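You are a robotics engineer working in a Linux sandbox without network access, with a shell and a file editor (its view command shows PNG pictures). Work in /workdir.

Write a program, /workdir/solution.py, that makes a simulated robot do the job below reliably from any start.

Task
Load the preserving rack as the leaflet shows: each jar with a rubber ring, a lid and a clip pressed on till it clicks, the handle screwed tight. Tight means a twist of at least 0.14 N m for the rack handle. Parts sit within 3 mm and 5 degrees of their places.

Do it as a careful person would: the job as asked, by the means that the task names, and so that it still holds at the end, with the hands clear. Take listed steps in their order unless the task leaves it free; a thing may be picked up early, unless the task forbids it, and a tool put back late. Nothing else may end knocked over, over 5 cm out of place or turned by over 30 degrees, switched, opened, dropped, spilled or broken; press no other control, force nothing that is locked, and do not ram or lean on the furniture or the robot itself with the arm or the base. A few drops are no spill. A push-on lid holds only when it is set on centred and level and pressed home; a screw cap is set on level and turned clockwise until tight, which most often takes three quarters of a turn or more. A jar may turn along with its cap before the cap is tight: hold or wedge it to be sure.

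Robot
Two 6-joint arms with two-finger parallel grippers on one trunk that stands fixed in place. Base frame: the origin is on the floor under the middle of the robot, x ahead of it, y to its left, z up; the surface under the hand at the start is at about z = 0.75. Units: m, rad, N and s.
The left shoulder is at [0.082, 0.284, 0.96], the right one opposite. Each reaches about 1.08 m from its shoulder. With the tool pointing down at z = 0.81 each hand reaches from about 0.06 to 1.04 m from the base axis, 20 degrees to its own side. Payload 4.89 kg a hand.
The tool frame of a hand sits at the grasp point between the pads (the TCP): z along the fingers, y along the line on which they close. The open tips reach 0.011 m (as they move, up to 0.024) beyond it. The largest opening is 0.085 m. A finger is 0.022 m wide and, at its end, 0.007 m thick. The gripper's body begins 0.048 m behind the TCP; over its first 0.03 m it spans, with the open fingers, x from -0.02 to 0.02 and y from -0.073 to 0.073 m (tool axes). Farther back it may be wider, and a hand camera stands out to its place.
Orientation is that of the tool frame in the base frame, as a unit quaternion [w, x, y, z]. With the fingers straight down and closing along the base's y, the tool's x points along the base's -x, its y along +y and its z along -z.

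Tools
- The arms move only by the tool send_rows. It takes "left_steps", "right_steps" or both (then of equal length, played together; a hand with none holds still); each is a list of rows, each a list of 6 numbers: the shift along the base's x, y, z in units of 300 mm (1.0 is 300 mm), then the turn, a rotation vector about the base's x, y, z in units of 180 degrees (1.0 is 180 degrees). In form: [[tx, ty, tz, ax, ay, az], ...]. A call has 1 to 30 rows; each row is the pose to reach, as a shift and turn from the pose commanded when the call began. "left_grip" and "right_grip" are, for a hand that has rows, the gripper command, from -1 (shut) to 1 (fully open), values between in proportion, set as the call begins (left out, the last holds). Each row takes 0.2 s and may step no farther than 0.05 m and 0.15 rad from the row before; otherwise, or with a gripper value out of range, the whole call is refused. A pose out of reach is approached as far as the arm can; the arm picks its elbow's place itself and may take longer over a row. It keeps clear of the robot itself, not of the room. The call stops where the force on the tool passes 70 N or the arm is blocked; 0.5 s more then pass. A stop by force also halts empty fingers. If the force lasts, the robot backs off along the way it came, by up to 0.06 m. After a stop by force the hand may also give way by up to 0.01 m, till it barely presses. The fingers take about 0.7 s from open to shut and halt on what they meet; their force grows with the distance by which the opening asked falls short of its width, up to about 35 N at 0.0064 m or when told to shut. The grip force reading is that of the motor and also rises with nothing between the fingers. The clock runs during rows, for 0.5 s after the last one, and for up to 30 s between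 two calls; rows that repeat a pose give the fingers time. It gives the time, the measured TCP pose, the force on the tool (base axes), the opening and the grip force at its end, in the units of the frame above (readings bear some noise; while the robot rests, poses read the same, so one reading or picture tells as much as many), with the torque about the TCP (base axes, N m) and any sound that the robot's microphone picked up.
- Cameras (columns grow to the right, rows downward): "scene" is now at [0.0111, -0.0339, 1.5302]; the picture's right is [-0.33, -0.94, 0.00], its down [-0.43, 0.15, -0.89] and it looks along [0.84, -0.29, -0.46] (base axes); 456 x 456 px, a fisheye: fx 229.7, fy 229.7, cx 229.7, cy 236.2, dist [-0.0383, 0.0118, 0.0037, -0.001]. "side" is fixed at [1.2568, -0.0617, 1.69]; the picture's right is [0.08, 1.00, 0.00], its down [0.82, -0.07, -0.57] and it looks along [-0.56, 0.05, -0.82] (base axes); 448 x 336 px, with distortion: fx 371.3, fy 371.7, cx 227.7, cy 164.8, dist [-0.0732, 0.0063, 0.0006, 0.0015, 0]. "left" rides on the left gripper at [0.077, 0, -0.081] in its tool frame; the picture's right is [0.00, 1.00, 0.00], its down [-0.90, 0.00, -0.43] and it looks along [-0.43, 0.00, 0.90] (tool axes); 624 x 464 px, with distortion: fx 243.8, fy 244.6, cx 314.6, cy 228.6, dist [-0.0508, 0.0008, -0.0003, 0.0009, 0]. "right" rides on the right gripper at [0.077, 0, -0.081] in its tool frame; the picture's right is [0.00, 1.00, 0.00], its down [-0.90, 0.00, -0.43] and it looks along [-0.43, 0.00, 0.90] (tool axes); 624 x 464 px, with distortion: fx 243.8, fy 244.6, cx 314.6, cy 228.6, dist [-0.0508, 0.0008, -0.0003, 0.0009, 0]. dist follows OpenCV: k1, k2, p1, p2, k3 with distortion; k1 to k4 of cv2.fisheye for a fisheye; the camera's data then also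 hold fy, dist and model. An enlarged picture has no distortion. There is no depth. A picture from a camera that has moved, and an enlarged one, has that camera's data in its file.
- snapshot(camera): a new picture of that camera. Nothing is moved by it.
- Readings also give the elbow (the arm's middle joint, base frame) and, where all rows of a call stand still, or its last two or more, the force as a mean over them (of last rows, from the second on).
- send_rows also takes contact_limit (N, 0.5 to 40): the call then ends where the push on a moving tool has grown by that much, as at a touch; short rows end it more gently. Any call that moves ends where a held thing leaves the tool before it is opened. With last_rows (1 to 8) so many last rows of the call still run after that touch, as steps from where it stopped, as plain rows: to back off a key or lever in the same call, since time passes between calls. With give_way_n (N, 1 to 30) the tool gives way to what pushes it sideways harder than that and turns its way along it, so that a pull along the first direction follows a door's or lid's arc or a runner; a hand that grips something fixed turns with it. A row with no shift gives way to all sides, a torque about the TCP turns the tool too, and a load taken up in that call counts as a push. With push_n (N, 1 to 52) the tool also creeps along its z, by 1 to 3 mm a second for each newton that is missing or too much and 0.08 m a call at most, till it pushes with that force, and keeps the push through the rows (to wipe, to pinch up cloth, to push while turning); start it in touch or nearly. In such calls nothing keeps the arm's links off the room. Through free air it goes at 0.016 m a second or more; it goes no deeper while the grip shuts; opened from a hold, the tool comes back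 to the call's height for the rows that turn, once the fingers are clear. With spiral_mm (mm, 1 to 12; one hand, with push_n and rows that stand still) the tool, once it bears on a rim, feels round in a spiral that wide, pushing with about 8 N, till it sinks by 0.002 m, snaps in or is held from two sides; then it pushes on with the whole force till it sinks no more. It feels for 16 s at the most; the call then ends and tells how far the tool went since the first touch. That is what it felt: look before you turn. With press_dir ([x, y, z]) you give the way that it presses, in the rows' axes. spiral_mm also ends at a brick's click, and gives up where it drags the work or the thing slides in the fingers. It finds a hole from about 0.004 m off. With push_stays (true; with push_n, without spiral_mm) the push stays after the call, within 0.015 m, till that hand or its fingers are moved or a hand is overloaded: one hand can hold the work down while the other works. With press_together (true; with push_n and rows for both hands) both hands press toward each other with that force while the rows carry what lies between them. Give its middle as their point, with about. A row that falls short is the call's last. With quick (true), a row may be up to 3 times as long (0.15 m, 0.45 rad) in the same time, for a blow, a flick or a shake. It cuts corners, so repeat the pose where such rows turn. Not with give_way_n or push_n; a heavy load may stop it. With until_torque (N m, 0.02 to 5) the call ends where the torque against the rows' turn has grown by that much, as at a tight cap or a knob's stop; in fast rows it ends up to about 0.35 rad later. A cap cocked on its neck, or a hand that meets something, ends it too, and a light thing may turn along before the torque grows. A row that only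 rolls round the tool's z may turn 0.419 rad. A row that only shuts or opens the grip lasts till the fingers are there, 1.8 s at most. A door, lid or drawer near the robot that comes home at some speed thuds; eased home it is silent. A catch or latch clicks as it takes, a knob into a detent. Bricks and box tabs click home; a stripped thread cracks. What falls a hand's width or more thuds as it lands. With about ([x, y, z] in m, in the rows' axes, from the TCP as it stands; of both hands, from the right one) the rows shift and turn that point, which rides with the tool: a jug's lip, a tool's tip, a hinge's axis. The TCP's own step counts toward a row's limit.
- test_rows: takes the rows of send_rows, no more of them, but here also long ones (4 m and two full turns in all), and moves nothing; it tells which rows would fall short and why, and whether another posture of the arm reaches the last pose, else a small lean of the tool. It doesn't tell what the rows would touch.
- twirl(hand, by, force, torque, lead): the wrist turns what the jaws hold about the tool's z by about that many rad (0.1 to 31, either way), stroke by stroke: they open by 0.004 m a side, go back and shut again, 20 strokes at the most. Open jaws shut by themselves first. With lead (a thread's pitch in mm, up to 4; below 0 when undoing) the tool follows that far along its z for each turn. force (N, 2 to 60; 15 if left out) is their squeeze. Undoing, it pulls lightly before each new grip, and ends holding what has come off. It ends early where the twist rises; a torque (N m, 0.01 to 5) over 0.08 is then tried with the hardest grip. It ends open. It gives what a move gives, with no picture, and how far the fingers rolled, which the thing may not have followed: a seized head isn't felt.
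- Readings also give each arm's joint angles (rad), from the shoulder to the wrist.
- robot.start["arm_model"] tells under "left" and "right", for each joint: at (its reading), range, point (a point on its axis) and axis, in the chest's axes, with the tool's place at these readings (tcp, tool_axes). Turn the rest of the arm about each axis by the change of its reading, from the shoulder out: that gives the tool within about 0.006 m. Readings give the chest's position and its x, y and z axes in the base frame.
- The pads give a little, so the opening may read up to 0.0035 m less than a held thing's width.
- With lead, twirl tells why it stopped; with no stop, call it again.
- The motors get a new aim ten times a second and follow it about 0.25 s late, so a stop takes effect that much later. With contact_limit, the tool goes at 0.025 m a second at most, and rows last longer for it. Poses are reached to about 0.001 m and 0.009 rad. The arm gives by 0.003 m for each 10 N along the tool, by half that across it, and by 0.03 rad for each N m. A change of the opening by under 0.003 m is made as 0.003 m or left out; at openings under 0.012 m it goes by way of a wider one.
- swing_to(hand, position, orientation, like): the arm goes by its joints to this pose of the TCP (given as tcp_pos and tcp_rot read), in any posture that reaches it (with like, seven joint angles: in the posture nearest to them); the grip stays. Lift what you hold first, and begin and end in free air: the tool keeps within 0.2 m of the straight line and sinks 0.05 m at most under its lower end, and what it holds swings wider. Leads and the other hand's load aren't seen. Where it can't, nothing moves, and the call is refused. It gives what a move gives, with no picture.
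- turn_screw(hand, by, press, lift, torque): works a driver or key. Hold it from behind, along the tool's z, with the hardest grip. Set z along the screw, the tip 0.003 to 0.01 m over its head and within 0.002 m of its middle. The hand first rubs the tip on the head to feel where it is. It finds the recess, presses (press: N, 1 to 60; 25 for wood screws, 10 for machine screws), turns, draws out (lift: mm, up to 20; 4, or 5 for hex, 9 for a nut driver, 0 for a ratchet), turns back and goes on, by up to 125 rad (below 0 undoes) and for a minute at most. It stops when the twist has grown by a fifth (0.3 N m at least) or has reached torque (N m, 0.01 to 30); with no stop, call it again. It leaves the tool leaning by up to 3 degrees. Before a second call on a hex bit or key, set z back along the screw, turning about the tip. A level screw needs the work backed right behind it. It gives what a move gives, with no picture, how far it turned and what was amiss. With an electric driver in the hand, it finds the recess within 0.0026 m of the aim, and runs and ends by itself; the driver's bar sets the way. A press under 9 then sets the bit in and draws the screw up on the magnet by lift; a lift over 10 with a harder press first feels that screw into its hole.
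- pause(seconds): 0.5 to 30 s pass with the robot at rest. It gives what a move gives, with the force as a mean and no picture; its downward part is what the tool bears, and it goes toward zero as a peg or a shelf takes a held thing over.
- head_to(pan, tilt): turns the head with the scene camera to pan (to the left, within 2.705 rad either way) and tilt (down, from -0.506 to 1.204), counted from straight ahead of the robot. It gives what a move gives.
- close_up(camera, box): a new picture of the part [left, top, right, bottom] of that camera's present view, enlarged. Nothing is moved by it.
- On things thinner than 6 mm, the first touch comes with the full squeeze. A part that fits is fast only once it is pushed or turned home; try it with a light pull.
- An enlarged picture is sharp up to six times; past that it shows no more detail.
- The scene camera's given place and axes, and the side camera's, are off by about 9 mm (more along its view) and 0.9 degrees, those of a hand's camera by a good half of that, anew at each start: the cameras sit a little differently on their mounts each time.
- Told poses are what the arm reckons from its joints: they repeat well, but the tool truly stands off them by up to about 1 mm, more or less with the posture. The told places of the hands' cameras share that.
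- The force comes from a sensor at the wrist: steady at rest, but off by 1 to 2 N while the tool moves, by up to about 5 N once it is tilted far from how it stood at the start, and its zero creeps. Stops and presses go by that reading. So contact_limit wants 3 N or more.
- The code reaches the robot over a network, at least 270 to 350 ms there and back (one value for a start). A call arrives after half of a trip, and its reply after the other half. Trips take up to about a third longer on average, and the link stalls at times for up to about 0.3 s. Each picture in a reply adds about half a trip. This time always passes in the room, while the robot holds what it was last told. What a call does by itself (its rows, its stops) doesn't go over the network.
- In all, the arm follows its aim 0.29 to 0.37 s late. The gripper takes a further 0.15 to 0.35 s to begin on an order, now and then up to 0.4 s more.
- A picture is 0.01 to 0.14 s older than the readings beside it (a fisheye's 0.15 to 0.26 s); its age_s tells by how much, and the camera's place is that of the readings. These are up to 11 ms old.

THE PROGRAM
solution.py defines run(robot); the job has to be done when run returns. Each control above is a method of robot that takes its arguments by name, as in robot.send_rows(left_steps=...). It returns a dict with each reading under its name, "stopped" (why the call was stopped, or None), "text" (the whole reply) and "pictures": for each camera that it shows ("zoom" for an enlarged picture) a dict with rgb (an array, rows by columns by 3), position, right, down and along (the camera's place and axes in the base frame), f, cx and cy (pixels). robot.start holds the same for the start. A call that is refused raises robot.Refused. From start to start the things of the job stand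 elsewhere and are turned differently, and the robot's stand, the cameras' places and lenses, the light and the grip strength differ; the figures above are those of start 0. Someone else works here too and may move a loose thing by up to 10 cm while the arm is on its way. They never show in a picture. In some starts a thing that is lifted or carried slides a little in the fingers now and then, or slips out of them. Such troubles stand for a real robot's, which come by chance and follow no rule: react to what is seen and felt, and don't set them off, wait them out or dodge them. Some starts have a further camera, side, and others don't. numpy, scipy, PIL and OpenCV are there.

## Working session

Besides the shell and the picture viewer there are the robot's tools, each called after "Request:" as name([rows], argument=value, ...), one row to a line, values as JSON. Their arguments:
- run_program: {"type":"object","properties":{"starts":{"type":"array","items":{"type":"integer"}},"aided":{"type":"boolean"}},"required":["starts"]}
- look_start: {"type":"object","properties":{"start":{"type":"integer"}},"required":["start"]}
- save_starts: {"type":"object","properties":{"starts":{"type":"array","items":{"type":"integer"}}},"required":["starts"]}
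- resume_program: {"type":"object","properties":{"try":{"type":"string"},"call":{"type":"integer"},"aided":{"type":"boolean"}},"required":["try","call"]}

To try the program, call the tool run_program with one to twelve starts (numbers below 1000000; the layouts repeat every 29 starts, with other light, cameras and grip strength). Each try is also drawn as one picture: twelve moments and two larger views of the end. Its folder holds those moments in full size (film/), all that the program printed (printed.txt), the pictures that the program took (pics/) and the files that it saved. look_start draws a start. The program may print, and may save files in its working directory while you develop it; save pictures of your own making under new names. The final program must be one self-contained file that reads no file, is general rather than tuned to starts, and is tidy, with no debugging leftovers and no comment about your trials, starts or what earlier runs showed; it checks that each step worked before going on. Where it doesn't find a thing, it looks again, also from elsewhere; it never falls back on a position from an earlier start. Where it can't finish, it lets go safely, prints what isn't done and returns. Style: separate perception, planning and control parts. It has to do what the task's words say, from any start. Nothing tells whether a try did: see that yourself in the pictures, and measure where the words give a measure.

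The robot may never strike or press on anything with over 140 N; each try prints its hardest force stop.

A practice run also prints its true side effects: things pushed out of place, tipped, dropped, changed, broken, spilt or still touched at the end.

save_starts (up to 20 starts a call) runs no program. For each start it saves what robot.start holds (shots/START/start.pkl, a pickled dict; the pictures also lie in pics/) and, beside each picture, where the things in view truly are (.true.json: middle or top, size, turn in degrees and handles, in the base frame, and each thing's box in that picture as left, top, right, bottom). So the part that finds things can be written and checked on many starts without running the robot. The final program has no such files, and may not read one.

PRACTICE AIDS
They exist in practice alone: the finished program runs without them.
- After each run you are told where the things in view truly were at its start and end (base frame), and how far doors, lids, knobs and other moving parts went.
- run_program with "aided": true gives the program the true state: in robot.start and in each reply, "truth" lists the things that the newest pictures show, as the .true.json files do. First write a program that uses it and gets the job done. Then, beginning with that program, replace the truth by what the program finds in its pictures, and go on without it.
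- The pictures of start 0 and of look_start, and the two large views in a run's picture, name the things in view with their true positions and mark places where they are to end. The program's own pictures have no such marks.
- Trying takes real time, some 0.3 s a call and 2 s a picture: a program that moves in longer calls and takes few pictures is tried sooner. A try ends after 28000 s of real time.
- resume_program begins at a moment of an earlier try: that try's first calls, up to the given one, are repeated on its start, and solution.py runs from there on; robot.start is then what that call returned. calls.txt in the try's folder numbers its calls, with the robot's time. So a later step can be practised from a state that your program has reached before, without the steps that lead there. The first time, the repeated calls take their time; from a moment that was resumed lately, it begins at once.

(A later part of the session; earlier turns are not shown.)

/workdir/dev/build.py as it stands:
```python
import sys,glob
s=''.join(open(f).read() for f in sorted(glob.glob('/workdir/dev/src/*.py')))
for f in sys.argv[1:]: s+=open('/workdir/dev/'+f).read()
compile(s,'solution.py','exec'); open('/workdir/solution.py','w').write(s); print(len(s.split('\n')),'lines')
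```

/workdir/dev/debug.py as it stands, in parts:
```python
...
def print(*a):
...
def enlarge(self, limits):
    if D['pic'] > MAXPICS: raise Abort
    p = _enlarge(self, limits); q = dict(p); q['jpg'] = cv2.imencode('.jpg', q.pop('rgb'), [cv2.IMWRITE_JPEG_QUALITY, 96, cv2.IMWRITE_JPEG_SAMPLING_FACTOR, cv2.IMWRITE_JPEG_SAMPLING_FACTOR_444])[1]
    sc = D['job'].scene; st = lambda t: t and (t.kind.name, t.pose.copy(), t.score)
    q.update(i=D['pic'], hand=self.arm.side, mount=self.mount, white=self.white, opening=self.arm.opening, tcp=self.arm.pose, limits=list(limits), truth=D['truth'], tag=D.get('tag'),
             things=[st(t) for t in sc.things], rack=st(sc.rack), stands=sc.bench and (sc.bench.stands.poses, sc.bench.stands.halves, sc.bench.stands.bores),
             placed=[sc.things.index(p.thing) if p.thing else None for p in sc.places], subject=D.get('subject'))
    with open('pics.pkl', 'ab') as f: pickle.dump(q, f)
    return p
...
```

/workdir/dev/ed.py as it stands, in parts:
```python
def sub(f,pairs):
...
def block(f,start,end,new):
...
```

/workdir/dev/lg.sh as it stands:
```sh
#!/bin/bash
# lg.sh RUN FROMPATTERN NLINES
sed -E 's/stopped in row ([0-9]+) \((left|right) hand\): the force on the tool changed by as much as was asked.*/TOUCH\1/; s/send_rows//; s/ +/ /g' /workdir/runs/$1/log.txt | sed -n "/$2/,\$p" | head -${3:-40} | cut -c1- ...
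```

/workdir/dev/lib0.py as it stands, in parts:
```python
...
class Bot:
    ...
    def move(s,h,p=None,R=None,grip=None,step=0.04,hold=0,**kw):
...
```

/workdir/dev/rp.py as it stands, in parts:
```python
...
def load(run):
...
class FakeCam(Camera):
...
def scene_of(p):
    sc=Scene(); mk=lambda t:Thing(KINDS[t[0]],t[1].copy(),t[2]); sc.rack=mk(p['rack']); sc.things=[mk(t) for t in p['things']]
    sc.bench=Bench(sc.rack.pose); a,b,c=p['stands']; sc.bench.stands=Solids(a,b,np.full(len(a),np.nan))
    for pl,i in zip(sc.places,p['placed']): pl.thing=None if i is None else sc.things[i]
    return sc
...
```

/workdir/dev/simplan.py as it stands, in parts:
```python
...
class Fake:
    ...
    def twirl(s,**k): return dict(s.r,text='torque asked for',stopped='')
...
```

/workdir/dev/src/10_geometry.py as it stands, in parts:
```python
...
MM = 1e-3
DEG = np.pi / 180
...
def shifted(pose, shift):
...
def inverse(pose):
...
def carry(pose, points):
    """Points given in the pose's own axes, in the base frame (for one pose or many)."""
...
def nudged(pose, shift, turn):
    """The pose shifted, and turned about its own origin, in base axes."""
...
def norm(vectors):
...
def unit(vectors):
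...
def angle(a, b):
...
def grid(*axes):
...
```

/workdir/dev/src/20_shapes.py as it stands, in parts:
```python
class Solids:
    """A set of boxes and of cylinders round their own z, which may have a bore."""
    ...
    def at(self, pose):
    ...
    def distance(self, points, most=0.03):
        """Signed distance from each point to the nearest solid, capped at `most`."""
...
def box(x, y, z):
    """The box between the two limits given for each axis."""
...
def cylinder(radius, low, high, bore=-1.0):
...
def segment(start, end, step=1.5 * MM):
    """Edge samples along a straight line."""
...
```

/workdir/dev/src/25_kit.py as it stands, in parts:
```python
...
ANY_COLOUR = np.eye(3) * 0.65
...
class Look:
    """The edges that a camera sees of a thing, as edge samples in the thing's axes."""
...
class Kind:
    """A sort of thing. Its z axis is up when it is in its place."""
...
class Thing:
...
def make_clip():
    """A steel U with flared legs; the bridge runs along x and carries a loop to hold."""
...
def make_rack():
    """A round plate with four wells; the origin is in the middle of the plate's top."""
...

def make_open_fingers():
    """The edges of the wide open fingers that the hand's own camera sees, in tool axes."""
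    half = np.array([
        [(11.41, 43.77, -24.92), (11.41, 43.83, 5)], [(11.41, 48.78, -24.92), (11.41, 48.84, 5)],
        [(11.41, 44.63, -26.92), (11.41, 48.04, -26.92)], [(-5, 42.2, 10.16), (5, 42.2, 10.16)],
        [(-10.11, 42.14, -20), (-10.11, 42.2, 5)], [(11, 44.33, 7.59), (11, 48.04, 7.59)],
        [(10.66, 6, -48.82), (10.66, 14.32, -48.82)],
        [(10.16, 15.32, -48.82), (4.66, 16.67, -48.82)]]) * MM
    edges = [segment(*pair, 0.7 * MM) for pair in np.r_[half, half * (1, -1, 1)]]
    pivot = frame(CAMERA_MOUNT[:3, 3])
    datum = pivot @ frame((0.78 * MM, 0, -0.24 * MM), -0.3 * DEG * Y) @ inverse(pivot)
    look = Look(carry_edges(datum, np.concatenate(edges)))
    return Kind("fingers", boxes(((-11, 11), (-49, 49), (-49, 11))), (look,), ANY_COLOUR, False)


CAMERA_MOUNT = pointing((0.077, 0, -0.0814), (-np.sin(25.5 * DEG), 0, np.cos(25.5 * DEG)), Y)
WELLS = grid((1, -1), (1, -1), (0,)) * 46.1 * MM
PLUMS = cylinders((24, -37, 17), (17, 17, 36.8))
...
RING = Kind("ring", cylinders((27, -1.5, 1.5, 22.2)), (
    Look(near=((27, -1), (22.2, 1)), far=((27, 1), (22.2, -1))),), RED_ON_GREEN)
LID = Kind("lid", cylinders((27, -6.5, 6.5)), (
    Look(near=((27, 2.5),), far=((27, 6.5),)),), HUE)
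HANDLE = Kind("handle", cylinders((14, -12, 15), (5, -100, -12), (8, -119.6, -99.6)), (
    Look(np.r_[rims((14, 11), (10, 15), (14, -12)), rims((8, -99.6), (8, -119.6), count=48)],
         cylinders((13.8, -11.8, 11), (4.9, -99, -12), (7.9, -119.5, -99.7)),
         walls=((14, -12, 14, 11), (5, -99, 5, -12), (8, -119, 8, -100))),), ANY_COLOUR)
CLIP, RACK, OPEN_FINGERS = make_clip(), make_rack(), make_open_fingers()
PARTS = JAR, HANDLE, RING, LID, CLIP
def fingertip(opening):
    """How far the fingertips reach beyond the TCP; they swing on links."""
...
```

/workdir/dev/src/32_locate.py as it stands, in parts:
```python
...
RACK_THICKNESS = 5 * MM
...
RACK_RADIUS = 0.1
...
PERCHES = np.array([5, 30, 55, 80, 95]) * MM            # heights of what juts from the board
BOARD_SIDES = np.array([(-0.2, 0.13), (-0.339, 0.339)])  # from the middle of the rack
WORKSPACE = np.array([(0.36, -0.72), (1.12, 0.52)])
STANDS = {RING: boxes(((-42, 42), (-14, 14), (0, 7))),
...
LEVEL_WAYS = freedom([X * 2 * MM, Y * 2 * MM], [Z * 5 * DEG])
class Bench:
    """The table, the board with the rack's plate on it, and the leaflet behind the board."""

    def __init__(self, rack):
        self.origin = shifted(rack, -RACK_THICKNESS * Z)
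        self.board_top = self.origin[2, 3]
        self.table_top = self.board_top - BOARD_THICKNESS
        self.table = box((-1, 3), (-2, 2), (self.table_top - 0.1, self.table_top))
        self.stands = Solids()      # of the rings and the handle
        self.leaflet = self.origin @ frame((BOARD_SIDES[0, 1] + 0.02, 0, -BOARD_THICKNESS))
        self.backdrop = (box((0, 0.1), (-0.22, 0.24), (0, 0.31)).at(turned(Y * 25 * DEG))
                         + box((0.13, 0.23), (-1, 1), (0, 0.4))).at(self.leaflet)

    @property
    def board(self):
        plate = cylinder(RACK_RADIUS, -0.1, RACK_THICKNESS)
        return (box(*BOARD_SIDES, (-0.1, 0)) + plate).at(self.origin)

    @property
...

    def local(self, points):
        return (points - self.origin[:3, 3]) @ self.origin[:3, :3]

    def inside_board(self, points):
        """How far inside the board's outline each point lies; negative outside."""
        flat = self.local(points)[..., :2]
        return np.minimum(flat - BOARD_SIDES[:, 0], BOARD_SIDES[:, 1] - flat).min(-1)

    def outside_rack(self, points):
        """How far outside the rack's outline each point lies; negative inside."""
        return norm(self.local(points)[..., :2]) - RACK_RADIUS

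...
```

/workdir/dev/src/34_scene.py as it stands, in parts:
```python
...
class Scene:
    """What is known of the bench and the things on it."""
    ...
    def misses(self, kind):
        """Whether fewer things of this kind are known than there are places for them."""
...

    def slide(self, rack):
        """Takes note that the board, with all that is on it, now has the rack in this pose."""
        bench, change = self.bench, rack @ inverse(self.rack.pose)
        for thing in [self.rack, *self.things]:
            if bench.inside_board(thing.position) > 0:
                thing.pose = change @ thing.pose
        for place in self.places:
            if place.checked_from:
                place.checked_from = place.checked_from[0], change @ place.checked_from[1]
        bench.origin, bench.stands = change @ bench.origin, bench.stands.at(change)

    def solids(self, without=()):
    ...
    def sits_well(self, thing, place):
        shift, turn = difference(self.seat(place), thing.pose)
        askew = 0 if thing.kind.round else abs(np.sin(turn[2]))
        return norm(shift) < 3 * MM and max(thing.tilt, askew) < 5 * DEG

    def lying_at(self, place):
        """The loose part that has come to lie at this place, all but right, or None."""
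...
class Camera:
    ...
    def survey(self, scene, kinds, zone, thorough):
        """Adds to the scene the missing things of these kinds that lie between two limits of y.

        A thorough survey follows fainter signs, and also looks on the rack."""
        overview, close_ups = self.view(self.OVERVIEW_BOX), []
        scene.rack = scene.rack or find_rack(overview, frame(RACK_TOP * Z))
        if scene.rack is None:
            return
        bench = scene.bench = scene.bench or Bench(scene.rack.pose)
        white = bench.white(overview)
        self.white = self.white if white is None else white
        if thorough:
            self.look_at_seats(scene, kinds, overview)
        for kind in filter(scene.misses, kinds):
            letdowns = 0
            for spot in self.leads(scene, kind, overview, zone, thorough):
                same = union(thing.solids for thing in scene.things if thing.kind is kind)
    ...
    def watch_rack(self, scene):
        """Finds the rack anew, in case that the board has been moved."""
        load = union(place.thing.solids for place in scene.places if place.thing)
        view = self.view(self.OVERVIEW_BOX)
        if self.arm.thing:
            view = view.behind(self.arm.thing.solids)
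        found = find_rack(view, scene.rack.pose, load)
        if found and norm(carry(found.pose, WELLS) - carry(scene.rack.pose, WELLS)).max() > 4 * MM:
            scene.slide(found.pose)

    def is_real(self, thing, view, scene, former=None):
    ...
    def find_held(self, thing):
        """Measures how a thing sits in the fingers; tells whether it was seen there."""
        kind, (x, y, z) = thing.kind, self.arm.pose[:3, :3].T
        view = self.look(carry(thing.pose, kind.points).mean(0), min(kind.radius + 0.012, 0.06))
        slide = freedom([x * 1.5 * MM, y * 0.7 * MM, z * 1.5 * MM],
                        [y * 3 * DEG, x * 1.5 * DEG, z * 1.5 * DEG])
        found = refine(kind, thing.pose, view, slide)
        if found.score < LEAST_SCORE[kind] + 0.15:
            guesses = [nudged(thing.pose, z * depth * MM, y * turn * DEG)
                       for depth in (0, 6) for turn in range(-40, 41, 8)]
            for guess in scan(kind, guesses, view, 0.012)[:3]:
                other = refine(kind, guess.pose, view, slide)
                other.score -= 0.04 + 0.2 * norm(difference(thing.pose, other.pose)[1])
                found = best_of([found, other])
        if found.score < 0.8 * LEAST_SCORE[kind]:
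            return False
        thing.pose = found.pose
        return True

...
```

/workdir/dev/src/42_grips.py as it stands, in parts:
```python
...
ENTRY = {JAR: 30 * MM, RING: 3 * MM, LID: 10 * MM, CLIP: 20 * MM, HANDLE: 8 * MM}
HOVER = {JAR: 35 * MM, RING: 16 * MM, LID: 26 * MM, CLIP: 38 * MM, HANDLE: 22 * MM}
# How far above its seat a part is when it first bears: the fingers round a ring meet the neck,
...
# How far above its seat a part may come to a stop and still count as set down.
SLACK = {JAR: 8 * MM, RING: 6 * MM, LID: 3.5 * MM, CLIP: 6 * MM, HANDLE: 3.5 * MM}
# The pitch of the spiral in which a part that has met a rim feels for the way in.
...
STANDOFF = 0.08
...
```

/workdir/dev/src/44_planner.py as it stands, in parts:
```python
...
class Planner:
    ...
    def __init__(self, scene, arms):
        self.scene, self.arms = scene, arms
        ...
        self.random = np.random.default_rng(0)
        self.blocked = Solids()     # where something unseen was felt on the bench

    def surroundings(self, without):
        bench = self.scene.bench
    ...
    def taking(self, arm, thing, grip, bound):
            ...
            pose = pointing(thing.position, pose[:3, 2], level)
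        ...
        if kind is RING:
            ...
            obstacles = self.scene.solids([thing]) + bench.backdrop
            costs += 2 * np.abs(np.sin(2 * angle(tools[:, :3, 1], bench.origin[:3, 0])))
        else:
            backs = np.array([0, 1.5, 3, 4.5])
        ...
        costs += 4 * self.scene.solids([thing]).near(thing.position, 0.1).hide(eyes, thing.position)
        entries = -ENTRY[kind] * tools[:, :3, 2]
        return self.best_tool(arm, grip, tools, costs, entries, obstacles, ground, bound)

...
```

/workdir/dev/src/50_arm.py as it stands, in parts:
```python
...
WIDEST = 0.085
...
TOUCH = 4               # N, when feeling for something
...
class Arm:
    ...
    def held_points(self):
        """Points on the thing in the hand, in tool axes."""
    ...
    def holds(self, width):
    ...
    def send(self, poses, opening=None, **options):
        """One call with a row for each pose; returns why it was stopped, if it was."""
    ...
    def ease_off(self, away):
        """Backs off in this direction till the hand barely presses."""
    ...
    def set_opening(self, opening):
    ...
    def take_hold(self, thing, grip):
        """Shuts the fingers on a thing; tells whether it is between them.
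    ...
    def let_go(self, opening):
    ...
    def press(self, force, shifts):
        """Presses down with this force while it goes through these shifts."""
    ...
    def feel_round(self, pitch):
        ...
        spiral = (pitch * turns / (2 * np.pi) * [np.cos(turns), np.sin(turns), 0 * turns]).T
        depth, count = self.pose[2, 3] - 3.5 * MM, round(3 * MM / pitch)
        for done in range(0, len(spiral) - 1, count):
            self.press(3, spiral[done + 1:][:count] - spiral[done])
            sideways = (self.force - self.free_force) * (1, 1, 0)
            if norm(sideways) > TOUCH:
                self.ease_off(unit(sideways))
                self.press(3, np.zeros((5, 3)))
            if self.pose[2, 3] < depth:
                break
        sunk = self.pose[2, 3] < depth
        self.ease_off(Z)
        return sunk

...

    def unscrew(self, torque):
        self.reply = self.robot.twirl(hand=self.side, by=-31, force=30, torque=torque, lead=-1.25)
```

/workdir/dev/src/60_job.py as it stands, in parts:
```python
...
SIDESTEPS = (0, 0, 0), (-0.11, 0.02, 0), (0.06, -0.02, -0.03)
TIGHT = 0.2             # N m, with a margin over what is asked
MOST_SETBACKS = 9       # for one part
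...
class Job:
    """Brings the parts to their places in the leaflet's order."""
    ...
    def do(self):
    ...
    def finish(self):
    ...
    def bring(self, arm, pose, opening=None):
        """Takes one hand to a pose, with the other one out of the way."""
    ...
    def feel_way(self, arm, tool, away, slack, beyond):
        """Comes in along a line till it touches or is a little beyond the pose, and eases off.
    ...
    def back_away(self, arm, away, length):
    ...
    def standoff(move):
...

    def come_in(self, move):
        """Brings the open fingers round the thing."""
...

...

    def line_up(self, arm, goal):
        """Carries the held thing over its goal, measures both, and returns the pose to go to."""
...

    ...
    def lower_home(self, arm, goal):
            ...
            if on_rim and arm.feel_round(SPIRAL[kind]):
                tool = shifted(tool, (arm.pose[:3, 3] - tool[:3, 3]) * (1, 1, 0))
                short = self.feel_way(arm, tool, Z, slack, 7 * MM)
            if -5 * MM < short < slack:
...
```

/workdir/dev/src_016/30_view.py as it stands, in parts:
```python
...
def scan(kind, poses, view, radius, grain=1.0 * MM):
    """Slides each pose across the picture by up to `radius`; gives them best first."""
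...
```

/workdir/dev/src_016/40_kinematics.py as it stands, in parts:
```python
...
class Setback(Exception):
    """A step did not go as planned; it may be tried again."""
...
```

```bash
cd /workdir/dev; export OMP_NUM_THREADS=1; python3 - <<'E'
from ed import *
# rack apart from board
sub('32_locate.py',[('''    """The table, the board with the rack's plate on it, and the leaflet behind the board."""

    def __init__(self, rack):
        self.origin = shifted(rack, -RACK_THICKNESS * Z)
''','''    """The table, the board with the rack's plate on it, and the leaflet behind the board."""

    def __init__(self, rack):
        self.rack = rack
        self.origin = shifted(rack.pose, -RACK_THICKNESS * Z)       # of the board
'''),
('''        plate = cylinder(RACK_RADIUS, -0.1, RACK_THICKNESS)
        return (box(*BOARD_SIDES, (-0.1, 0)) + plate).at(self.origin)
''','''        plate = cylinder(RACK_RADIUS, -0.1, 0).at(self.rack.pose)
        return box(*BOARD_SIDES, (-0.1, 0)).at(self.origin) + plate
'''),
('''    def local(self, points):
        return (points - self.origin[:3, 3]) @ self.origin[:3, :3]

''',''),
("flat = self.local(points)[..., :2]","flat = ((points - self.origin[:3, 3]) @ self.origin[:3, :3])[..., :2]"),
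("return norm(self.local(points)[..., :2]) - RACK_RADIUS","return norm((points - self.rack.position)[..., :2]) - RACK_RADIUS"),
('''BOARD_SIDES = np.array([(-0.2, 0.13), (-0.339, 0.339)])  # from the middle of the rack
''',''),
])
sub('25_kit.py',[('''def make_open_fingers():''','''def make_board():
    """The origin is on its top, where the middle of the rack stands at first."""
    corners = grid(*BOARD_SIDES, [0])[[0, 1, 3, 2, 0]]
    edges = np.concatenate([segment(*pair, 5 * MM) for pair in zip(corners, corners[1:])])
    return Kind("board", box(*BOARD_SIDES, (-1 * MM, 0)), (Look(edges),), ANY_COLOUR, False)


def make_open_fingers():'''),
('''WELLS = grid''','''BOARD_SIDES = np.array([(-0.2, 0.13), (-0.339, 0.339)])
WELLS = grid'''),
("CLIP, RACK, OPEN_FINGERS = make_clip(), make_rack(), make_open_fingers()","CLIP, RACK, BOARD, OPEN_FINGERS = make_clip(), make_rack(), make_board(), make_open_fingers()")])
sub('34_scene.py',[('''    def slide(self, rack):
        """Takes note that the board, with all that is on it, now has the rack in this pose."""
        bench, change = self.bench, rack @ inverse(self.rack.pose)
        for thing in [self.rack, *self.things]:
            if bench.inside_board(thing.position) > 0:
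                thing.pose = change @ thing.pose
''','''    def slide(self, change, with_board):
        """Takes note that the rack, or the whole board, was moved with all that is on it."""
        bench = self.bench
        for thing in [*self.things, self.rack]:
            if (bench.outside_rack(thing.position) < 0
                    or with_board and bench.inside_board(thing.position) > 0):
                thing.pose = change @ thing.pose
'''),
('''        bench.origin, bench.stands = change @ bench.origin, bench.stands.at(change)
''','''        if with_board:
            bench.origin, bench.stands = change @ bench.origin, bench.stands.at(change)
'''),
("Bench(scene.rack.pose)","Bench(scene.rack)"),
('''"""Finds the rack anew, in case that the board has been moved."""''','''"""Finds the rack anew, in case that it has been moved, alone or with the board."""'''),
('''            scene.slide(found.pose)
''','''            change, board = found.pose @ inverse(scene.rack.pose), scene.bench.origin
            moved, stayed = (refine(BOARD, pose, view, LEVEL_WAYS * (1, 1, 1, 0, 0, 0.1))
                             for pose in (change @ board, board))
            scene.slide(change, moved.score > stayed.score)
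'''),
('''            guesses = [nudged(thing.pose, z * depth * MM, y * turn * DEG)
                       for depth in (0, 6) for turn in range(-40, 41, 8)]
            for guess in scan(kind, guesses, view, 0.012)[:3]:
''','''            bite = fingertip(self.arm.opening) - self.arm.held_points()[:, 2].min()
            guesses = [nudged(thing.pose, z * depth, y * turn * DEG)
                       for depth in np.arange(0, bite, 6 * MM) for turn in range(-40, 41, 8)]
            for guess in scan(kind, guesses, view, 0.012)[:4]:
'''),
('''        askew = 0 if thing.kind.round else abs(np.sin(turn[2]))
''','''        askew = 0 if thing.kind.round else abs(np.sin(turn[2]))
        if thing.kind is HANDLE:
            shift[:2] /= 3          # it is judged at its top, far from where the thread holds it
'''),
])
sub('44_planner.py',[('''        self.blocked = Solids()     # where something unseen was felt on the bench
''','''        self.blocked = Solids()     # where something unseen was felt on the bench
        self.misses = []            # the moves that came to nothing since a thing was last taken
'''),
('''            costs += 2 * np.abs(np.sin(2 * angle(tools[:, :3, 1], bench.origin[:3, 0])))
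''','''            costs += 3 * np.abs(tools[:, :3, 1] @ bench.origin[:3, 0])
'''),
('''        entries = -ENTRY[kind] * tools[:, :3, 2]
''','''        for miss in self.misses:
            if miss.grip.width == grip.width:
                costs += 3.5 * (norm(tools[:, :3, 3] - miss.tool[:3, 3]) < 0.04)
        entries = -ENTRY[kind] * tools[:, :3, 2]
''')])
sub('42_grips.py',[("RING: 16 * MM","RING: 19 * MM"),("RING: 6 * MM, LID: 3.5","RING: 9 * MM, LID: 3.5")])
sub('50_arm.py',[('''        depth, count = self.pose[2, 3] - 3.5 * MM, round(3 * MM / pitch)
''','''        rim, count = self.pose[2, 3], round(3 * MM / pitch)
'''),
('''            if norm(sideways) > TOUCH:
                self.ease_off(unit(sideways))
                self.press(3, np.zeros((5, 3)))
            if self.pose[2, 3] < depth:
                break
        sunk = self.pose[2, 3] < depth
''','''            if norm(sideways) > TOUCH or rim - self.pose[2, 3] > 1.2 * MM:
                self.ease_off(unit(sideways))
                self.press(4, np.zeros((8, 3)))
            if sunk := rim - self.pose[2, 3] > 3.5 * MM:
                break
'''),
('''    def unscrew(self, torque):
        self.reply = self.robot.twirl(hand=self.side, by=-31, force=30, torque=torque, lead=-1.25)
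''','''    def unscrew(self, width, torque):
        """Turns what is between the fingers back; tells whether it has come off."""
        for _ in range(4):
            self.reply = self.robot.twirl(hand=self.side, by=-14, force=30, torque=torque, lead=-1.25)
            if self.holds(width):
                return True
        return False
''')])
block('60_job.py','    def come_in(self, move):','    def line_up(self, arm, goal):','''    def come_in(self, move, beyond=0.0):
        """Brings the open fingers round the thing; returns how far short of the pose they are."""
        arm, kind, away = move.arm, move.thing.kind, -move.tool[:3, 2]
        self.bring(arm, self.standoff(move), move.grip.opening)
        arm.set_opening(move.grip.opening)
        short = self.feel_way(arm, move.tool, away, 4 * MM, beyond)
        if short > 4 * MM:
            self.back_away(arm, away, STANDOFF - short)
            raise Setback(f"the fingers met something on the way to the {kind.name}")
        return short

    def reach_round_wall(self, move):
        """Gets the fingertips as far down a ring's thin wall as they go.

        Where they meet a rail, they draw the ring off it a little and go down beside it."""
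        arm, ring, away = move.arm, move.thing, -move.tool[:3, 2]
        if self.come_in(move, RING_BITE) < -RING_BITE / 2:
            return
        if self.scene.bench.stands.distance(ring.position) < 4 * MM and ring.tilt < 5 * DEG:
            outward = 7 * MM * unit((move.tool[:3, 3] - ring.position) * (1, 1, 0))
            arm.send([shifted(arm.pose, outward * share) for share in (0.3, 0.7, 1, 1)])
            ring.pose = shifted(ring.pose, outward)
            if self.feel_way(arm, shifted(move.tool, outward), away, 4 * MM, RING_BITE) < -RING_BITE / 2:
                return
        arm.press(TOUCH, np.zeros((4, 3)))

    def take(self, move):
        arm, thing, grip = move.arm, move.thing, move.grip
        self.planner.misses.append(move)
        if thing.kind is RING and grip.firm:
            self.reach_round_wall(move)
        else:
            self.come_in(move)
        free = True
        if thing.kind is HANDLE and grip.firm and self.scene.bench.outside_rack(thing.position) < -0.09:
            free = arm.unscrew(grip.width, 2 * TIGHT)
            thing.pose = arm.pose @ inverse(grip.pose)
        if not (free and arm.take_hold(thing, grip)):
            arm.let_go(max(grip.opening, min(arm.opening + 8 * MM, WIDEST)))
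            self.back_away(arm, -move.tool[:3, 2], STANDOFF)
            raise Setback(f"the fingers did not get hold of the {thing.kind.name}")
        self.back_away(arm, Z, 15 * MM)
        self.planner.misses.clear()

''')
sub('60_job.py',[('''                tool = shifted(tool, (arm.pose[:3, 3] - tool[:3, 3]) * (1, 1, 0))
''','''                if kind is not HANDLE:      # whose top belongs over the stud wherever its foot was
                    tool = shifted(tool, (arm.pose[:3, 3] - tool[:3, 3]) * (1, 1, 0))
'''),
('''TIGHT = 0.2 ''','''RING_BITE = 4 * MM      # how far the fingertips go past a ring's underside, if they can
TIGHT = 0.2 ''')])
E
sed -i 's/Bench(sc.rack.pose)/Bench(sc.rack)/' *.py; grep -n "\.local(" src/*.py; python3 build.py; cat > t1.py <<'E'
exec(open('/workdir/dev/rp.py').read())
# slid jar
P={p['i']:p for p in load('022_start43')}
for i in(29,31,33,36,37,38):
    p=P[i]; sc=scene_of(p); c=FakeCam([p]); t=sc.things[p['subject']]; b=t.pose.copy()
    c.arm.held_points=lambda:carry(inverse(p['tcp'])@b,t.kind.points); t0=time.time(); r=c.find_held(t)
    tr=min(p['truth'],key=lambda x:norm(np.array(x['centre'])-t.position)); print(i,r,(t.position-tr['centre'])*1e3,t.tilt/DEG,time.time()-t0)
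# board moved or not
_sl=Scene.slide
def sl(s,ch,wb): print('  slide',wb); _sl(s,ch,wb)
Scene.slide=sl
_rf=refine
def refine(k,*a):
    r=_rf(k,*a)
    if k is BOARD: print('  board',round(r.score,2),end='')
    return r
rng=np.random.default_rng(0)
for run in('022_start42','022_start31','022_start39','022_start30'):
  for p in [p for p in load(run) if p['tag']=='watch'][:2]:
    for wb in(0,1):
        sc=scene_of(p); c=FakeCam([p]); c.arm.thing=None; a=rng.uniform(0,6.28) if rng.random()<.6 else np.pi/2; r=rng.uniform(.012,.08)
        ch=nudged(sc.rack.pose,r*np.array([np.cos(a),np.sin(a),0]),Z*rng.normal()*DEG*rng.choice([0,5]))@inverse(sc.rack.pose); b=sc.rack.pose.copy(); _sl(sc,ch,wb)
        print(run,p['i'],wb,round(r,3),round(a,1),end=''); c.watch_rack(sc); 
E
python3 t1.py
```

```text
2177 lines
29 True [-0.72 -0.1   1.86] 0.7312985992701014 0.43509721755981445
31 True [-0.28  0.32  2.25] 0.5843327520967243 0.40865015983581543
33 True [-0.2  -0.5   1.46] 0.9949337687281207 0.4122471809387207
36 True [-1.08 -0.25  1.53] 0.10014502381451265 0.41387200355529785
37 True [-0.96  0.03  1.89] 0.5130994788876004 0.3966062068939209
38 True [-0.56 -0.21  1.16] 0.8174693307413143 0.40934085845947266
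022_start42 46 0 0.03 1.6  board 0.25  board 0.77  slide False
022_start42 46 1 0.074 1.6  board 0.77  board 0.19  slide True
022_start42 56 0 0.049 1.6  board 0.24  board 0.75  slide False
022_start42 56 1 0.014 5.4  board 0.75  board 0.08  slide True
022_start31 40 0 0.049 5.4  board 0.01  board 0.62  slide False
022_start31 40 1 0.058 0.8  board 0.62  board 0.03  slide True
022_start31 49 0 0.038 1.6  board 0.03  board 0.53  slide False
022_start31 49 1 0.056 1.6  board 0.54  board 0.07  slide True
022_start39 28 0 0.061 0.8  board 0.02  board 0.68  slide False
022_start39 28 1 0.076 5.6  board 0.68  board -0.03  slide True
022_start39 47 0 0.052 2.0  board 0.05  board 0.81  slide False
022_start39 47 1 0.027 1.6  board 0.81  board 0.16  slide True
022_start30 88 0 0.066 5.2  board 0.03  board 0.79  slide False
022_start30 88 1 0.022 2.1  board 0.79  board 0.19  slide True
022_start30 102 0 0.028 1.6  board 0.06  board 0.79  slide False
022_start30 102 1 0.051 0.6  board 0.79  board 0.02  slide True
```

```bash
cd /workdir/dev; export OMP_NUM_THREADS=1; cat > mkresume.py <<'E'
"mkresume.py RUN PIC: x_resume.py restores the state as it was before that picture"
exec(open('/workdir/dev/rp.py').read())
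import base64
P=[p for p in load(sys.argv[1]) if p['i']<=int(sys.argv[2])]; p=P[-1]; L=lambda a:np.asarray(a).tolist()
S=dict(mount={q['hand']:L(q['mount']) for q in P},white={q['hand']:L(q['white']) for q in P},hand=p['hand'],things=[(t[0],L(t[1]),float(t[2])) for t in p['things']],rack=L(p['rack'][1]),
       stands=[L(a) for a in p['stands'][:2]],placed=p['placed'],origin=L(p['origin']) if p.get('origin') is not None else None)
open('/workdir/dev/x_resume.py','w').write(f'''
S={S!r}
def DEV(job):
    K={{k.name:k for k in PARTS}}; sc=job.scene; sc.rack=Thing(RACK,np.array(S['rack']),1); sc.bench=Bench(sc.rack)
    if S['origin']: sc.bench.origin=np.array(S['origin'])
    sc.things=[Thing(K[n],np.array(T),s) for n,T,s in S['things']]; sc.bench.stands=Solids(*S['stands'],np.full(len(S['stands'][0]),np.nan))
    for pl,i in zip(sc.places,S['placed']): pl.thing=None if i is None else sc.things[i]
    for h,a in job.arms.items(): a.camera.mount=np.array(S['mount'][h]); a.camera.white=np.array(S['white'][h])
    job.busy=job.arms[S['hand']]; Job.calibrate=lambda *a:None
    if 'PRE' in globals(): PRE(job)
    job.do(); job.finish()
''')
E
sed -i "s/subject=D.get('subject'))/subject=D.get('subject'), origin=sc.bench and sc.bench.origin)/" debug.py
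cat > x_stop.py <<'E'

_adv=Job.advance
def adv(s,p):
    if p.kind is globals().get('STOP',LID): raise Abort
    _adv(s,p)
Job.advance=adv
E
python3 mkresume.py 022_start42 79; python3 build.py debug.py x_resume.py x_stop.py; sed -n 215,228p ../runs/022_start42/calls.txt | cut -c1-100
```

```text
2286 lines
215 607.3 s close_up
216 607.8 s close_up
217 609.6 s send_rows
218 612.0 s send_rows
219 613.6 s send_rows
220 616.1 s send_rows
221 618.4 s send_rows
222 618.8 s close_up
223 621.9 s send_rows
224 622.3 s close_up
225 625.6 s send_rows
226 630.8 s send_rows
227 632.8 s send_rows
228 634.2 s send_rows
```

Request:
resume_program(try="022_start42", call=223, aided=true)

```text
start 42: the program ran to its end; ended at 1212 s after 242 calls; force stops 0; side effects: none; picture: runs/023_start42/film.png
truly, at the start (base frame, m): plum jar middle [0.581, -0.038, 0.792], turned -51.0 degrees; rubber ring middle [0.675, -0.25, 0.77], turned -90.0 degrees; glass lid middle [0.649, -0.323, 0.768], turned -163.0 degrees; plum jar middle [0.755, 0.085, 0.804], turned -90.0 degrees; rubber ring middle [0.755, -0.25, 0.77], turned -90.0 degrees; glass lid middle [0.793, -0.337, 0.768], turned 45.0 degrees; plum jar middle [0.835, 0.085, 0.804], turned -90.0 degrees; rubber ring middle [0.835, -0.25, 0.77], turned -90.0 degrees; glass lid middle [0.802, -0.426, 0.767], turned 162.0 degrees; plum jar middle [0.915, 0.085, 0.804], turned -90.0 degrees; rubber ring middle [0.915, -0.25, 0.77], turned -90.0 degrees; glass lid middle [0.918, -0.359, 0.768], turned 98.0 degrees; spring clip middle [0.591, -0.137, 0.757], turned -112.0 degrees; spring clip middle [0.926, 0.243, 0.769], turned 2.0 degrees; spring clip middle [0.786, 0.188, 0.769], turned 51.0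 degrees; spring clip middle [0.845, 0.241, 0.769], turned -80.0 degrees
truly, at the end (base frame, m): plum jar middle [0.873, -0.033, 0.809], turned -53.0 degrees; rubber ring middle [0.782, -0.033, 0.843], turned 122.0 degrees; glass lid middle [0.649, -0.323, 0.768], turned -163.0 degrees; plum jar middle [0.872, -0.125, 0.809], turned -92.0 degrees; rubber ring middle [0.873, -0.033, 0.843], turned -150.0 degrees; glass lid middle [0.793, -0.337, 0.768], turned 45.0 degrees; plum jar middle [0.781, -0.033, 0.809], turned -92.0 degrees; rubber ring middle [0.954, -0.107, 0.763], turned -164.0 degrees; glass lid middle [0.802, -0.427, 0.766], turned 162.0 degrees; plum jar middle [0.781, -0.125, 0.809], turned -91.0 degrees; rubber ring middle [0.871, -0.125, 0.843], turned -13.0 degrees; glass lid middle [0.918, -0.359, 0.768], turned 98.0 degrees; spring clip middle [0.594, -0.138, 0.757], turned -113.0 degrees; spring clip middle [0.926, 0.243, 0.769], turned 2.0 degrees; spring clip middle [0.786, 0.188, 0.769], turned 51.0 degrees; spring clip middle [0.845, 0.241, 0.769], turned -80.0 degrees
ring 3: the fingers did not get hold of the ring
ring 3: the fingers did not get hold of the ring
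ring 3: the fingers did not get hold of the ring
ring 3: the fingers did not get hold of the ring
ring 3: the fingers did not get hold of the ring
ring 4: the fingers did not get hold of the ring
ring 4: the fingers did not get hold of the ring
ring 4: the fingers did not get hold of the ring
ring 4: the fingers did not get hold of the ring
ring 4: the fingers did not get hold of the ring
ring 4: the fingers did not get hold of the ring
ring 4: the fingers did not get hold of the ring
ring 4: the fingers did not get hold of the ring
ring 4: the fingers did not get hold of the ring
ABORT
missing ['ring 4', 'lid 1', 'lid 2', 'lid 3', 'lid 4', 'clip 1', 'clip 2', 'clip 3', 'clip 4', 'handle'] cpu 40 wall 1359 pics 40 calls 239
```

```bash
cd /workdir/dev; rm -rf ../runs/023_*/pics; ./lg.sh 023_start42 "" 200 150 | grep -v "watch\|mark" | head -120
```

```text
sed: -e expression #1, char 0: no previous regular expression
```

```bash
cd /workdir/dev; ./lg.sh 023_start42 "." 200 130 | grep -v "watch\|mark\|TOUCH\|!!" | head -100
```

```text
 626.4 again p1 True ring (955.2,-89.6,763.5) t0 s0.82 d[0.7 0.1 0. ] r0.0 err[-0.8 -0.6 0.5] tt0
 626.4 MOVE ring 3 #2 wall590 right grip 1 (947.1,-112.7,786.4) t5 y165 to place c9.5
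 635.0 feel (947.1,-112.7,786.4) t5 y165 short 1.2 1.6N off [-0.7 -0.1]
 636.9 # 5 4 [ 946.4 -112.7 787.5] F [0.1, -0.7, 3.7] w 0.0145
 640.3 hold False 0.0
 659.7 again p3 True ring (591.4,-113.3,761.7) t24 s0.78 d[-0.5 -3.1 -0.1] r4.1 err[-0.6 -0.3 -0.3] tt24
 675.6 again p4 True ring (592.0,-115.0,762.4) t24 s0.75 d[ 0.6 -1.7 0.7] r47.6 err[-0. -2. 0.4] tt24
 692.6 again p5 True ring (591.2,-113.1,762.2) t25 s0.77 d[-0.8 1.9 -0.2] r48.3 err[-0.8 -0.1 0.2] tt24
 692.6 MOVE ring 3 #25 wall657 right grip 6 (612.7,-120.9,793.7) t22 y102 to aside(540.0,40.0,774.1) t60 c16.9
 714.6 feel (612.7,-120.9,793.7) t22 y102 short 0.7 0.4N off [-0.7 0.1]
 718.0 hold False 0.0
 733.9 again p7 True ring (953.2,-91.2,763.5) t0 s0.78 d[-1.9 -1.6 0. ] r0.0 err[-1.8 -0.2 0.5] tt0
 733.9 MOVE ring 3 #39 wall687 right grip 1 (945.2,-114.4,786.4) t5 y165 to place c13.6
 742.0 feel (945.2,-114.4,786.4) t5 y165 short 0.9 1.2N off [0.2 0.4]
 743.8 # 42 4 [ 945.5 -114. 787.3] F [0.3, -0.1, 3.6] w 0.0147
 747.1 hold False 0.0
 761.6 again p9 True ring (953.3,-92.2,763.5) t0 s0.79 d[ 0.1 -0.9 0. ] r0.0 err[-0.7 -0.2 0.5] tt0
 761.6 MOVE ring 3 #51 wall726 right grip 1 (945.3,-115.3,786.4) t5 y165 to place c16.7
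 770.2 feel (945.3,-115.3,786.4) t5 y165 short 1.0 1.5N off [-0.2 0.1]
 772.1 # 54 4 [ 945.1 -115.1 787.4] F [-0.3, -0.6, 4.7] w 0.0152
 775.4 hold False 0.0
 791.8 again p11 True ring (952.7,-93.1,763.5) t0 s0.79 d[-0.7 -0.9 0. ] r0.0 err[-1.3 -1.1 0.5] tt0
 791.8 MOVE ring 3 #64 wall769 right grip 0 (948.7,-71.4,786.1) t10 y180 to place c18.6
 800.4 feel (948.7,-71.4,786.1) t10 y180 short 2.2 1.3N off [-0.3 -0. ]
 802.2 # 67 4 [948.3 -71.4 788.3] F [0.0, -0.5, 3.6] w 0.0152
 805.5 hold False 0.0
 827.3 again p13 True ring (590.2,-121.5,764.8) t23 s0.77 d[-1. -8.4 2.6] r7.2 err[-0.8 -0.5 0.8] tt29
 837.8 again p14 True ring (590.2,-121.7,763.8) t29 s0.84 d[-0.1 -0.2 -1. ] r13.1 err[-0.8 -0.7 -0.2] tt29
 857.7 again p15 True ring (590.9,-121.0,764.8) t29 s0.76 d[0.7 0.7 1. ] r9.4 err[-0.1 0. 0.8] tt29
 857.7 MOVE ring 3 #88 wall840 left grip 1 (604.1,-120.0,794.6) t29 y-120 to place c12.4
 865.4 feel (604.1,-120.0,794.6) t29 y-120 short -3.5 0.9N off [ 0.9 -1.9]
 868.5 hold True 6.7
 887.0 held p16 True s0.76 d[-0.4 -0. 1.4] r1.5 err[0.5 0.2 1.5] tt1
 891.8 feel (804.1,-44.5,870.9) t1 y-119 short 5.5 2.0N off [ 0.5 -0.3]
 898.8 seated p18 s0.79 d[ 1. -0.7 0. ] t0.0 err[-0.2 0.7 0.5] tt0
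 912.4 again p19 True ring (952.9,-92.2,763.5) t0 s0.80 d[0.2 0.9 0. ] r0.0 err[-1.1 -1.2 0.5] tt0
 912.4 MOVE ring 4 #106 wall920 right grip 1 (944.8,-115.3,786.4) t5 y165 to place c9.7
 925.6 feel (944.8,-115.3,786.4) t5 y165 short 1.1 0.8N off [ 0.1 -0.4]
 927.4 # 111 4 [ 944.8 -115.7 787.5] F [0.1, -0.7, 4.6] w 0.0147
 930.8 hold False 0.0
 944.7 again p21 True ring (952.9,-94.0,763.5) t0 s0.79 d[ 0.1 -1.8 0. ] r0.0 err[-1.1 -1. 0.5] tt0
 944.7 MOVE ring 4 #120 wall967 right grip 1 (950.9,-118.0,786.4) t5 y180 to place c12.2
 957.6 feel (950.9,-118.0,786.4) t5 y180 short 0.9 1.0N off [-0.4 0.2]
 959.4 # 125 4 [ 950.5 -117.8 787.2] F [0.1, -0.5, 4.7] w 0.0147
 962.8 hold False 0.0
 976.9 again p23 True ring (952.9,-96.4,763.5) t0 s0.82 d[ 0. -2.3 0. ] r0.0 err[-1.1 -1.4 0.5] tt0
 976.9 MOVE ring 4 #134 wall1007 right grip 1 (950.9,-120.3,786.4) t5 y180 to place c15.6
 985.4 feel (950.9,-120.3,786.4) t5 y180 short 1.0 1.5N off [ 0.2 -0.3]
 987.4 # 137 4 [ 951.2 -120.7 787.4] F [-0.4, -0.6, 3.4] w 0.0152
 990.7 hold False 0.0
1006.8 again p25 True ring (952.6,-98.0,763.5) t0 s0.80 d[-0.4 -1.7 0. ] r0.0 err[-1.4 -1. 0.5] tt0
1013.9 again p26 True ring (953.0,-98.1,763.5) t0 s0.84 d[ 0.4 -0. 0. ] r0.0 err[-1. -1.1 0.5] tt0
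1013.9 MOVE ring 4 #151 wall1058 right grip 1 (951.0,-122.0,786.4) t5 y180 to place c20.1
1022.7 feel (951.0,-122.0,786.4) t5 y180 short 1.0 0.6N off [ 0.1 -0.2]
1024.6 # 154 4 [ 951.1 -122.2 787.4] F [0.2, -0.7, 4.5] w 0.0147
1027.9 hold False 0.0
1043.8 again p28 True ring (952.8,-101.0,763.5) t0 s0.81 d[-0.2 -2.9 0. ] r0.0 err[-1.2 -1. 0.5] tt0
1050.7 again p29 True ring (953.0,-100.9,763.5) t0 s0.85 d[0.2 0. 0. ] r0.0 err[-1. -0.9 0.5] tt0
1050.7 MOVE ring 4 #168 wall1108 right grip 1 (950.9,-124.9,786.4) t5 y180 to place c23.4
1059.3 feel (950.9,-124.9,786.4) t5 y180 short 0.9 1.2N off [ 0.3 -0.4]
1061.1 # 171 4 [ 951.2 -125.3 787.3] F [0.2, -0.3, 4.4] w 0.0147
1064.2 hold False 0.0
1079.8 again p31 True ring (952.6,-103.4,763.5) t0 s0.81 d[-0.4 -2.5 0. ] r0.0 err[-1.4 -1.4 0.5] tt0
1087.0 again p32 True ring (952.7,-103.3,763.5) t0 s0.87 d[0.1 0.1 0. ] r0.0 err[-1.3 -1.3 0.5] tt0
1087.0 MOVE ring 4 #185 wall1162 right grip 1 (950.7,-127.2,786.4) t5 y180 to place c26.7
1095.7 feel (950.7,-127.2,786.4) t5 y180 short 1.0 1.2N off [-0.4 -0.2]
1097.5 # 188 4 [ 950.4 -127.4 787.3] F [-0.4, -0.8, 4.5] w 0.0147
1100.8 hold False 0.0
1115.8 again p34 True ring (949.3,-103.5,763.5) t0 s0.82 d[-3.5 -0.3 0. ] r0.0 err[-0.7 -0.5 0.5] tt0
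1115.8 MOVE ring 4 #197 wall1210 right grip 1 (947.2,-127.5,786.4) t5 y180 to place c30.9
1124.3 feel (947.2,-127.5,786.4) t5 y180 short 1.1 0.9N off [ 0.5 -0. ]
1126.2 # 200 4 [ 947.7 -127.5 787.5] F [-0.6, -0.9, 4.8] w 0.0145
1129.5 hold False 0.0
1145.1 again p36 True ring (948.8,-105.6,763.5) t0 s0.77 d[-0.4 -2. 0. ] r0.0 err[-1.2 -0.6 0.5] tt0
1152.4 again p37 True ring (949.2,-105.8,763.5) t0 s0.84 d[ 0.3 -0.3 0. ] r0.0 err[-0.8 -0.8 0.5] tt0
1152.4 MOVE ring 4 #214 wall1262 right grip 1 (947.1,-129.7,786.4) t5 y180 to place c33.7
1165.5 feel (947.1,-129.7,786.4) t5 y180 short 1.0 1.2N off [-0.5 0. ]
1167.4 # 219 4 [ 946.6 -129.7 787.3] F [-0.8, -1.0, 4.4] w 0.0147
1170.9 hold False 0.0
1187.4 again p39 True ring (948.7,-107.4,763.5) t0 s0.75 d[-0.5 -1.6 0. ] r0.0 err[-1.3 -0.4 0.5] tt0
1187.4 MOVE ring 4 #229 wall1316 right grip 0 (944.7,-85.6,786.1) t10 y180 to place c37.5
1196.2 feel (944.7,-85.6,786.1) t10 y180 short 2.1 1.2N off [ 0.2 -0.1]
1198.0 # 232 4 [944.8 -85.7 788.1] F [-0.5, -0.7, 4.4] w 0.0152
1200.0 # 233 [944.9 -86.2 790. ] F [1.0, -0.8, 1.7] w 0.0 stopped in row 1 (right hand): the held thing left the tool; the command
1201.4 hold False 0.0
1210.9 ABORT
```

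```bash
cd /workdir/runs; grep -h -A2 "pinch" 01[789]*/log.txt 02[01]*/log.txt | cut -c1-220; ls 01[789]* 02[01]* -d; ls 019*/ 020*/
```

```text
   9.3 pinch 0.048 0.0488 0.5
  12.0 lifted 0.0484 [] [(array([ 675., -200.,  770.]), 0), (array([ 755., -200.,  770.]), 0), (array([ 835., -200.,  770.]), 0)]
  17.1 there 0.0484 []
--
  30.8 pinch 0.04 0.0405 0.6
  33.5 lifted 0.0396 [] [(array([ 675., -200.,  770.]), 0), (array([ 754., -200.,  770.]), 0), (array([ 835., -200.,  770.]), 0), (array([ 915., -200.,  770.]), 0)]
  39.2 there 0.04 [(array([ 675., -200.,  770.]), 0)]
--
  54.1 pinch 0.0 0.0284 34.8
  56.9 lifted 0.0249 [] [(array([ 673., -200.,  770.]), 0), (array([ 752., -200.,  770.]), 0), (array([ 834., -200.,  815.]), 0), (array([ 913., -201.,  770.]), 0)]
  63.1 there 0.0249 [(array([ 673., -200.,  770.]), 0), (array([ 500., -100.,  752.]), 0)]
--
  78.3 pinch 0.044 0.0444 0.0
  81.0 lifted 0.0444 [] [(array([ 782., -208.,  770.]), 0), (array([ 862., -201.,  770.]), 0), (array([1022., -187.,  770.]), 0)]
  86.3     # 47 send_rows  [485.7  -0.6 826.7] F [3.3, -3.5, 1.5] w 0.044 heard: crash, thud, thud
017_start0
018_start35
019_start37
020_start35
021_start37
019_start37/:
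calls.txt
film
film.png
printed.txt
solution.py

020_start35/:
calls.txt
film
film.png
log.txt
pics
printed.txt
q0.jpg
q90.jpg
s0.jpg
s0b.jpg
s90b.jpg
solution.py
```

```bash
cd /workdir/runs; ls 017_start0 018_start35 021_start37; python3 - <<'E'
import cv2,numpy as np,glob
d=[x for x in glob.glob('/workdir/runs/0[12]*/r0a.jpg')][0][:-7]
ims=[]
for n in('r0a','r1a','r1b','r2a','r2b','r2c'):
    im=cv2.resize(cv2.imread(d+n+'.jpg'),(520,390)); cv2.putText(im,n,(4,20),0,.7,(255,0,0),2); ims.append(im)
cv2.imwrite('/workdir/dev/a.png',np.vstack([np.hstack(ims[:3]),np.hstack(ims[3:])]))
E
```

```text
017_start0:
calls.txt
film
film.png
log.txt
pics
printed.txt
r0a.jpg
r0b.jpg
r0c.jpg
r0d.jpg
r1a.jpg
r1b.jpg
r1c.jpg
r1d.jpg
r2a.jpg
r2b.jpg
r2c.jpg
r2d.jpg
r3a.jpg
r3b.jpg
r3c.jpg
r3d.jpg
solution.py

018_start35:
calls.txt
film
film.png
pics
printed.txt
solution.py

021_start37:
calls.txt
film
film.png
h.jpg
log.txt
pics
printed.txt
solution.py
```

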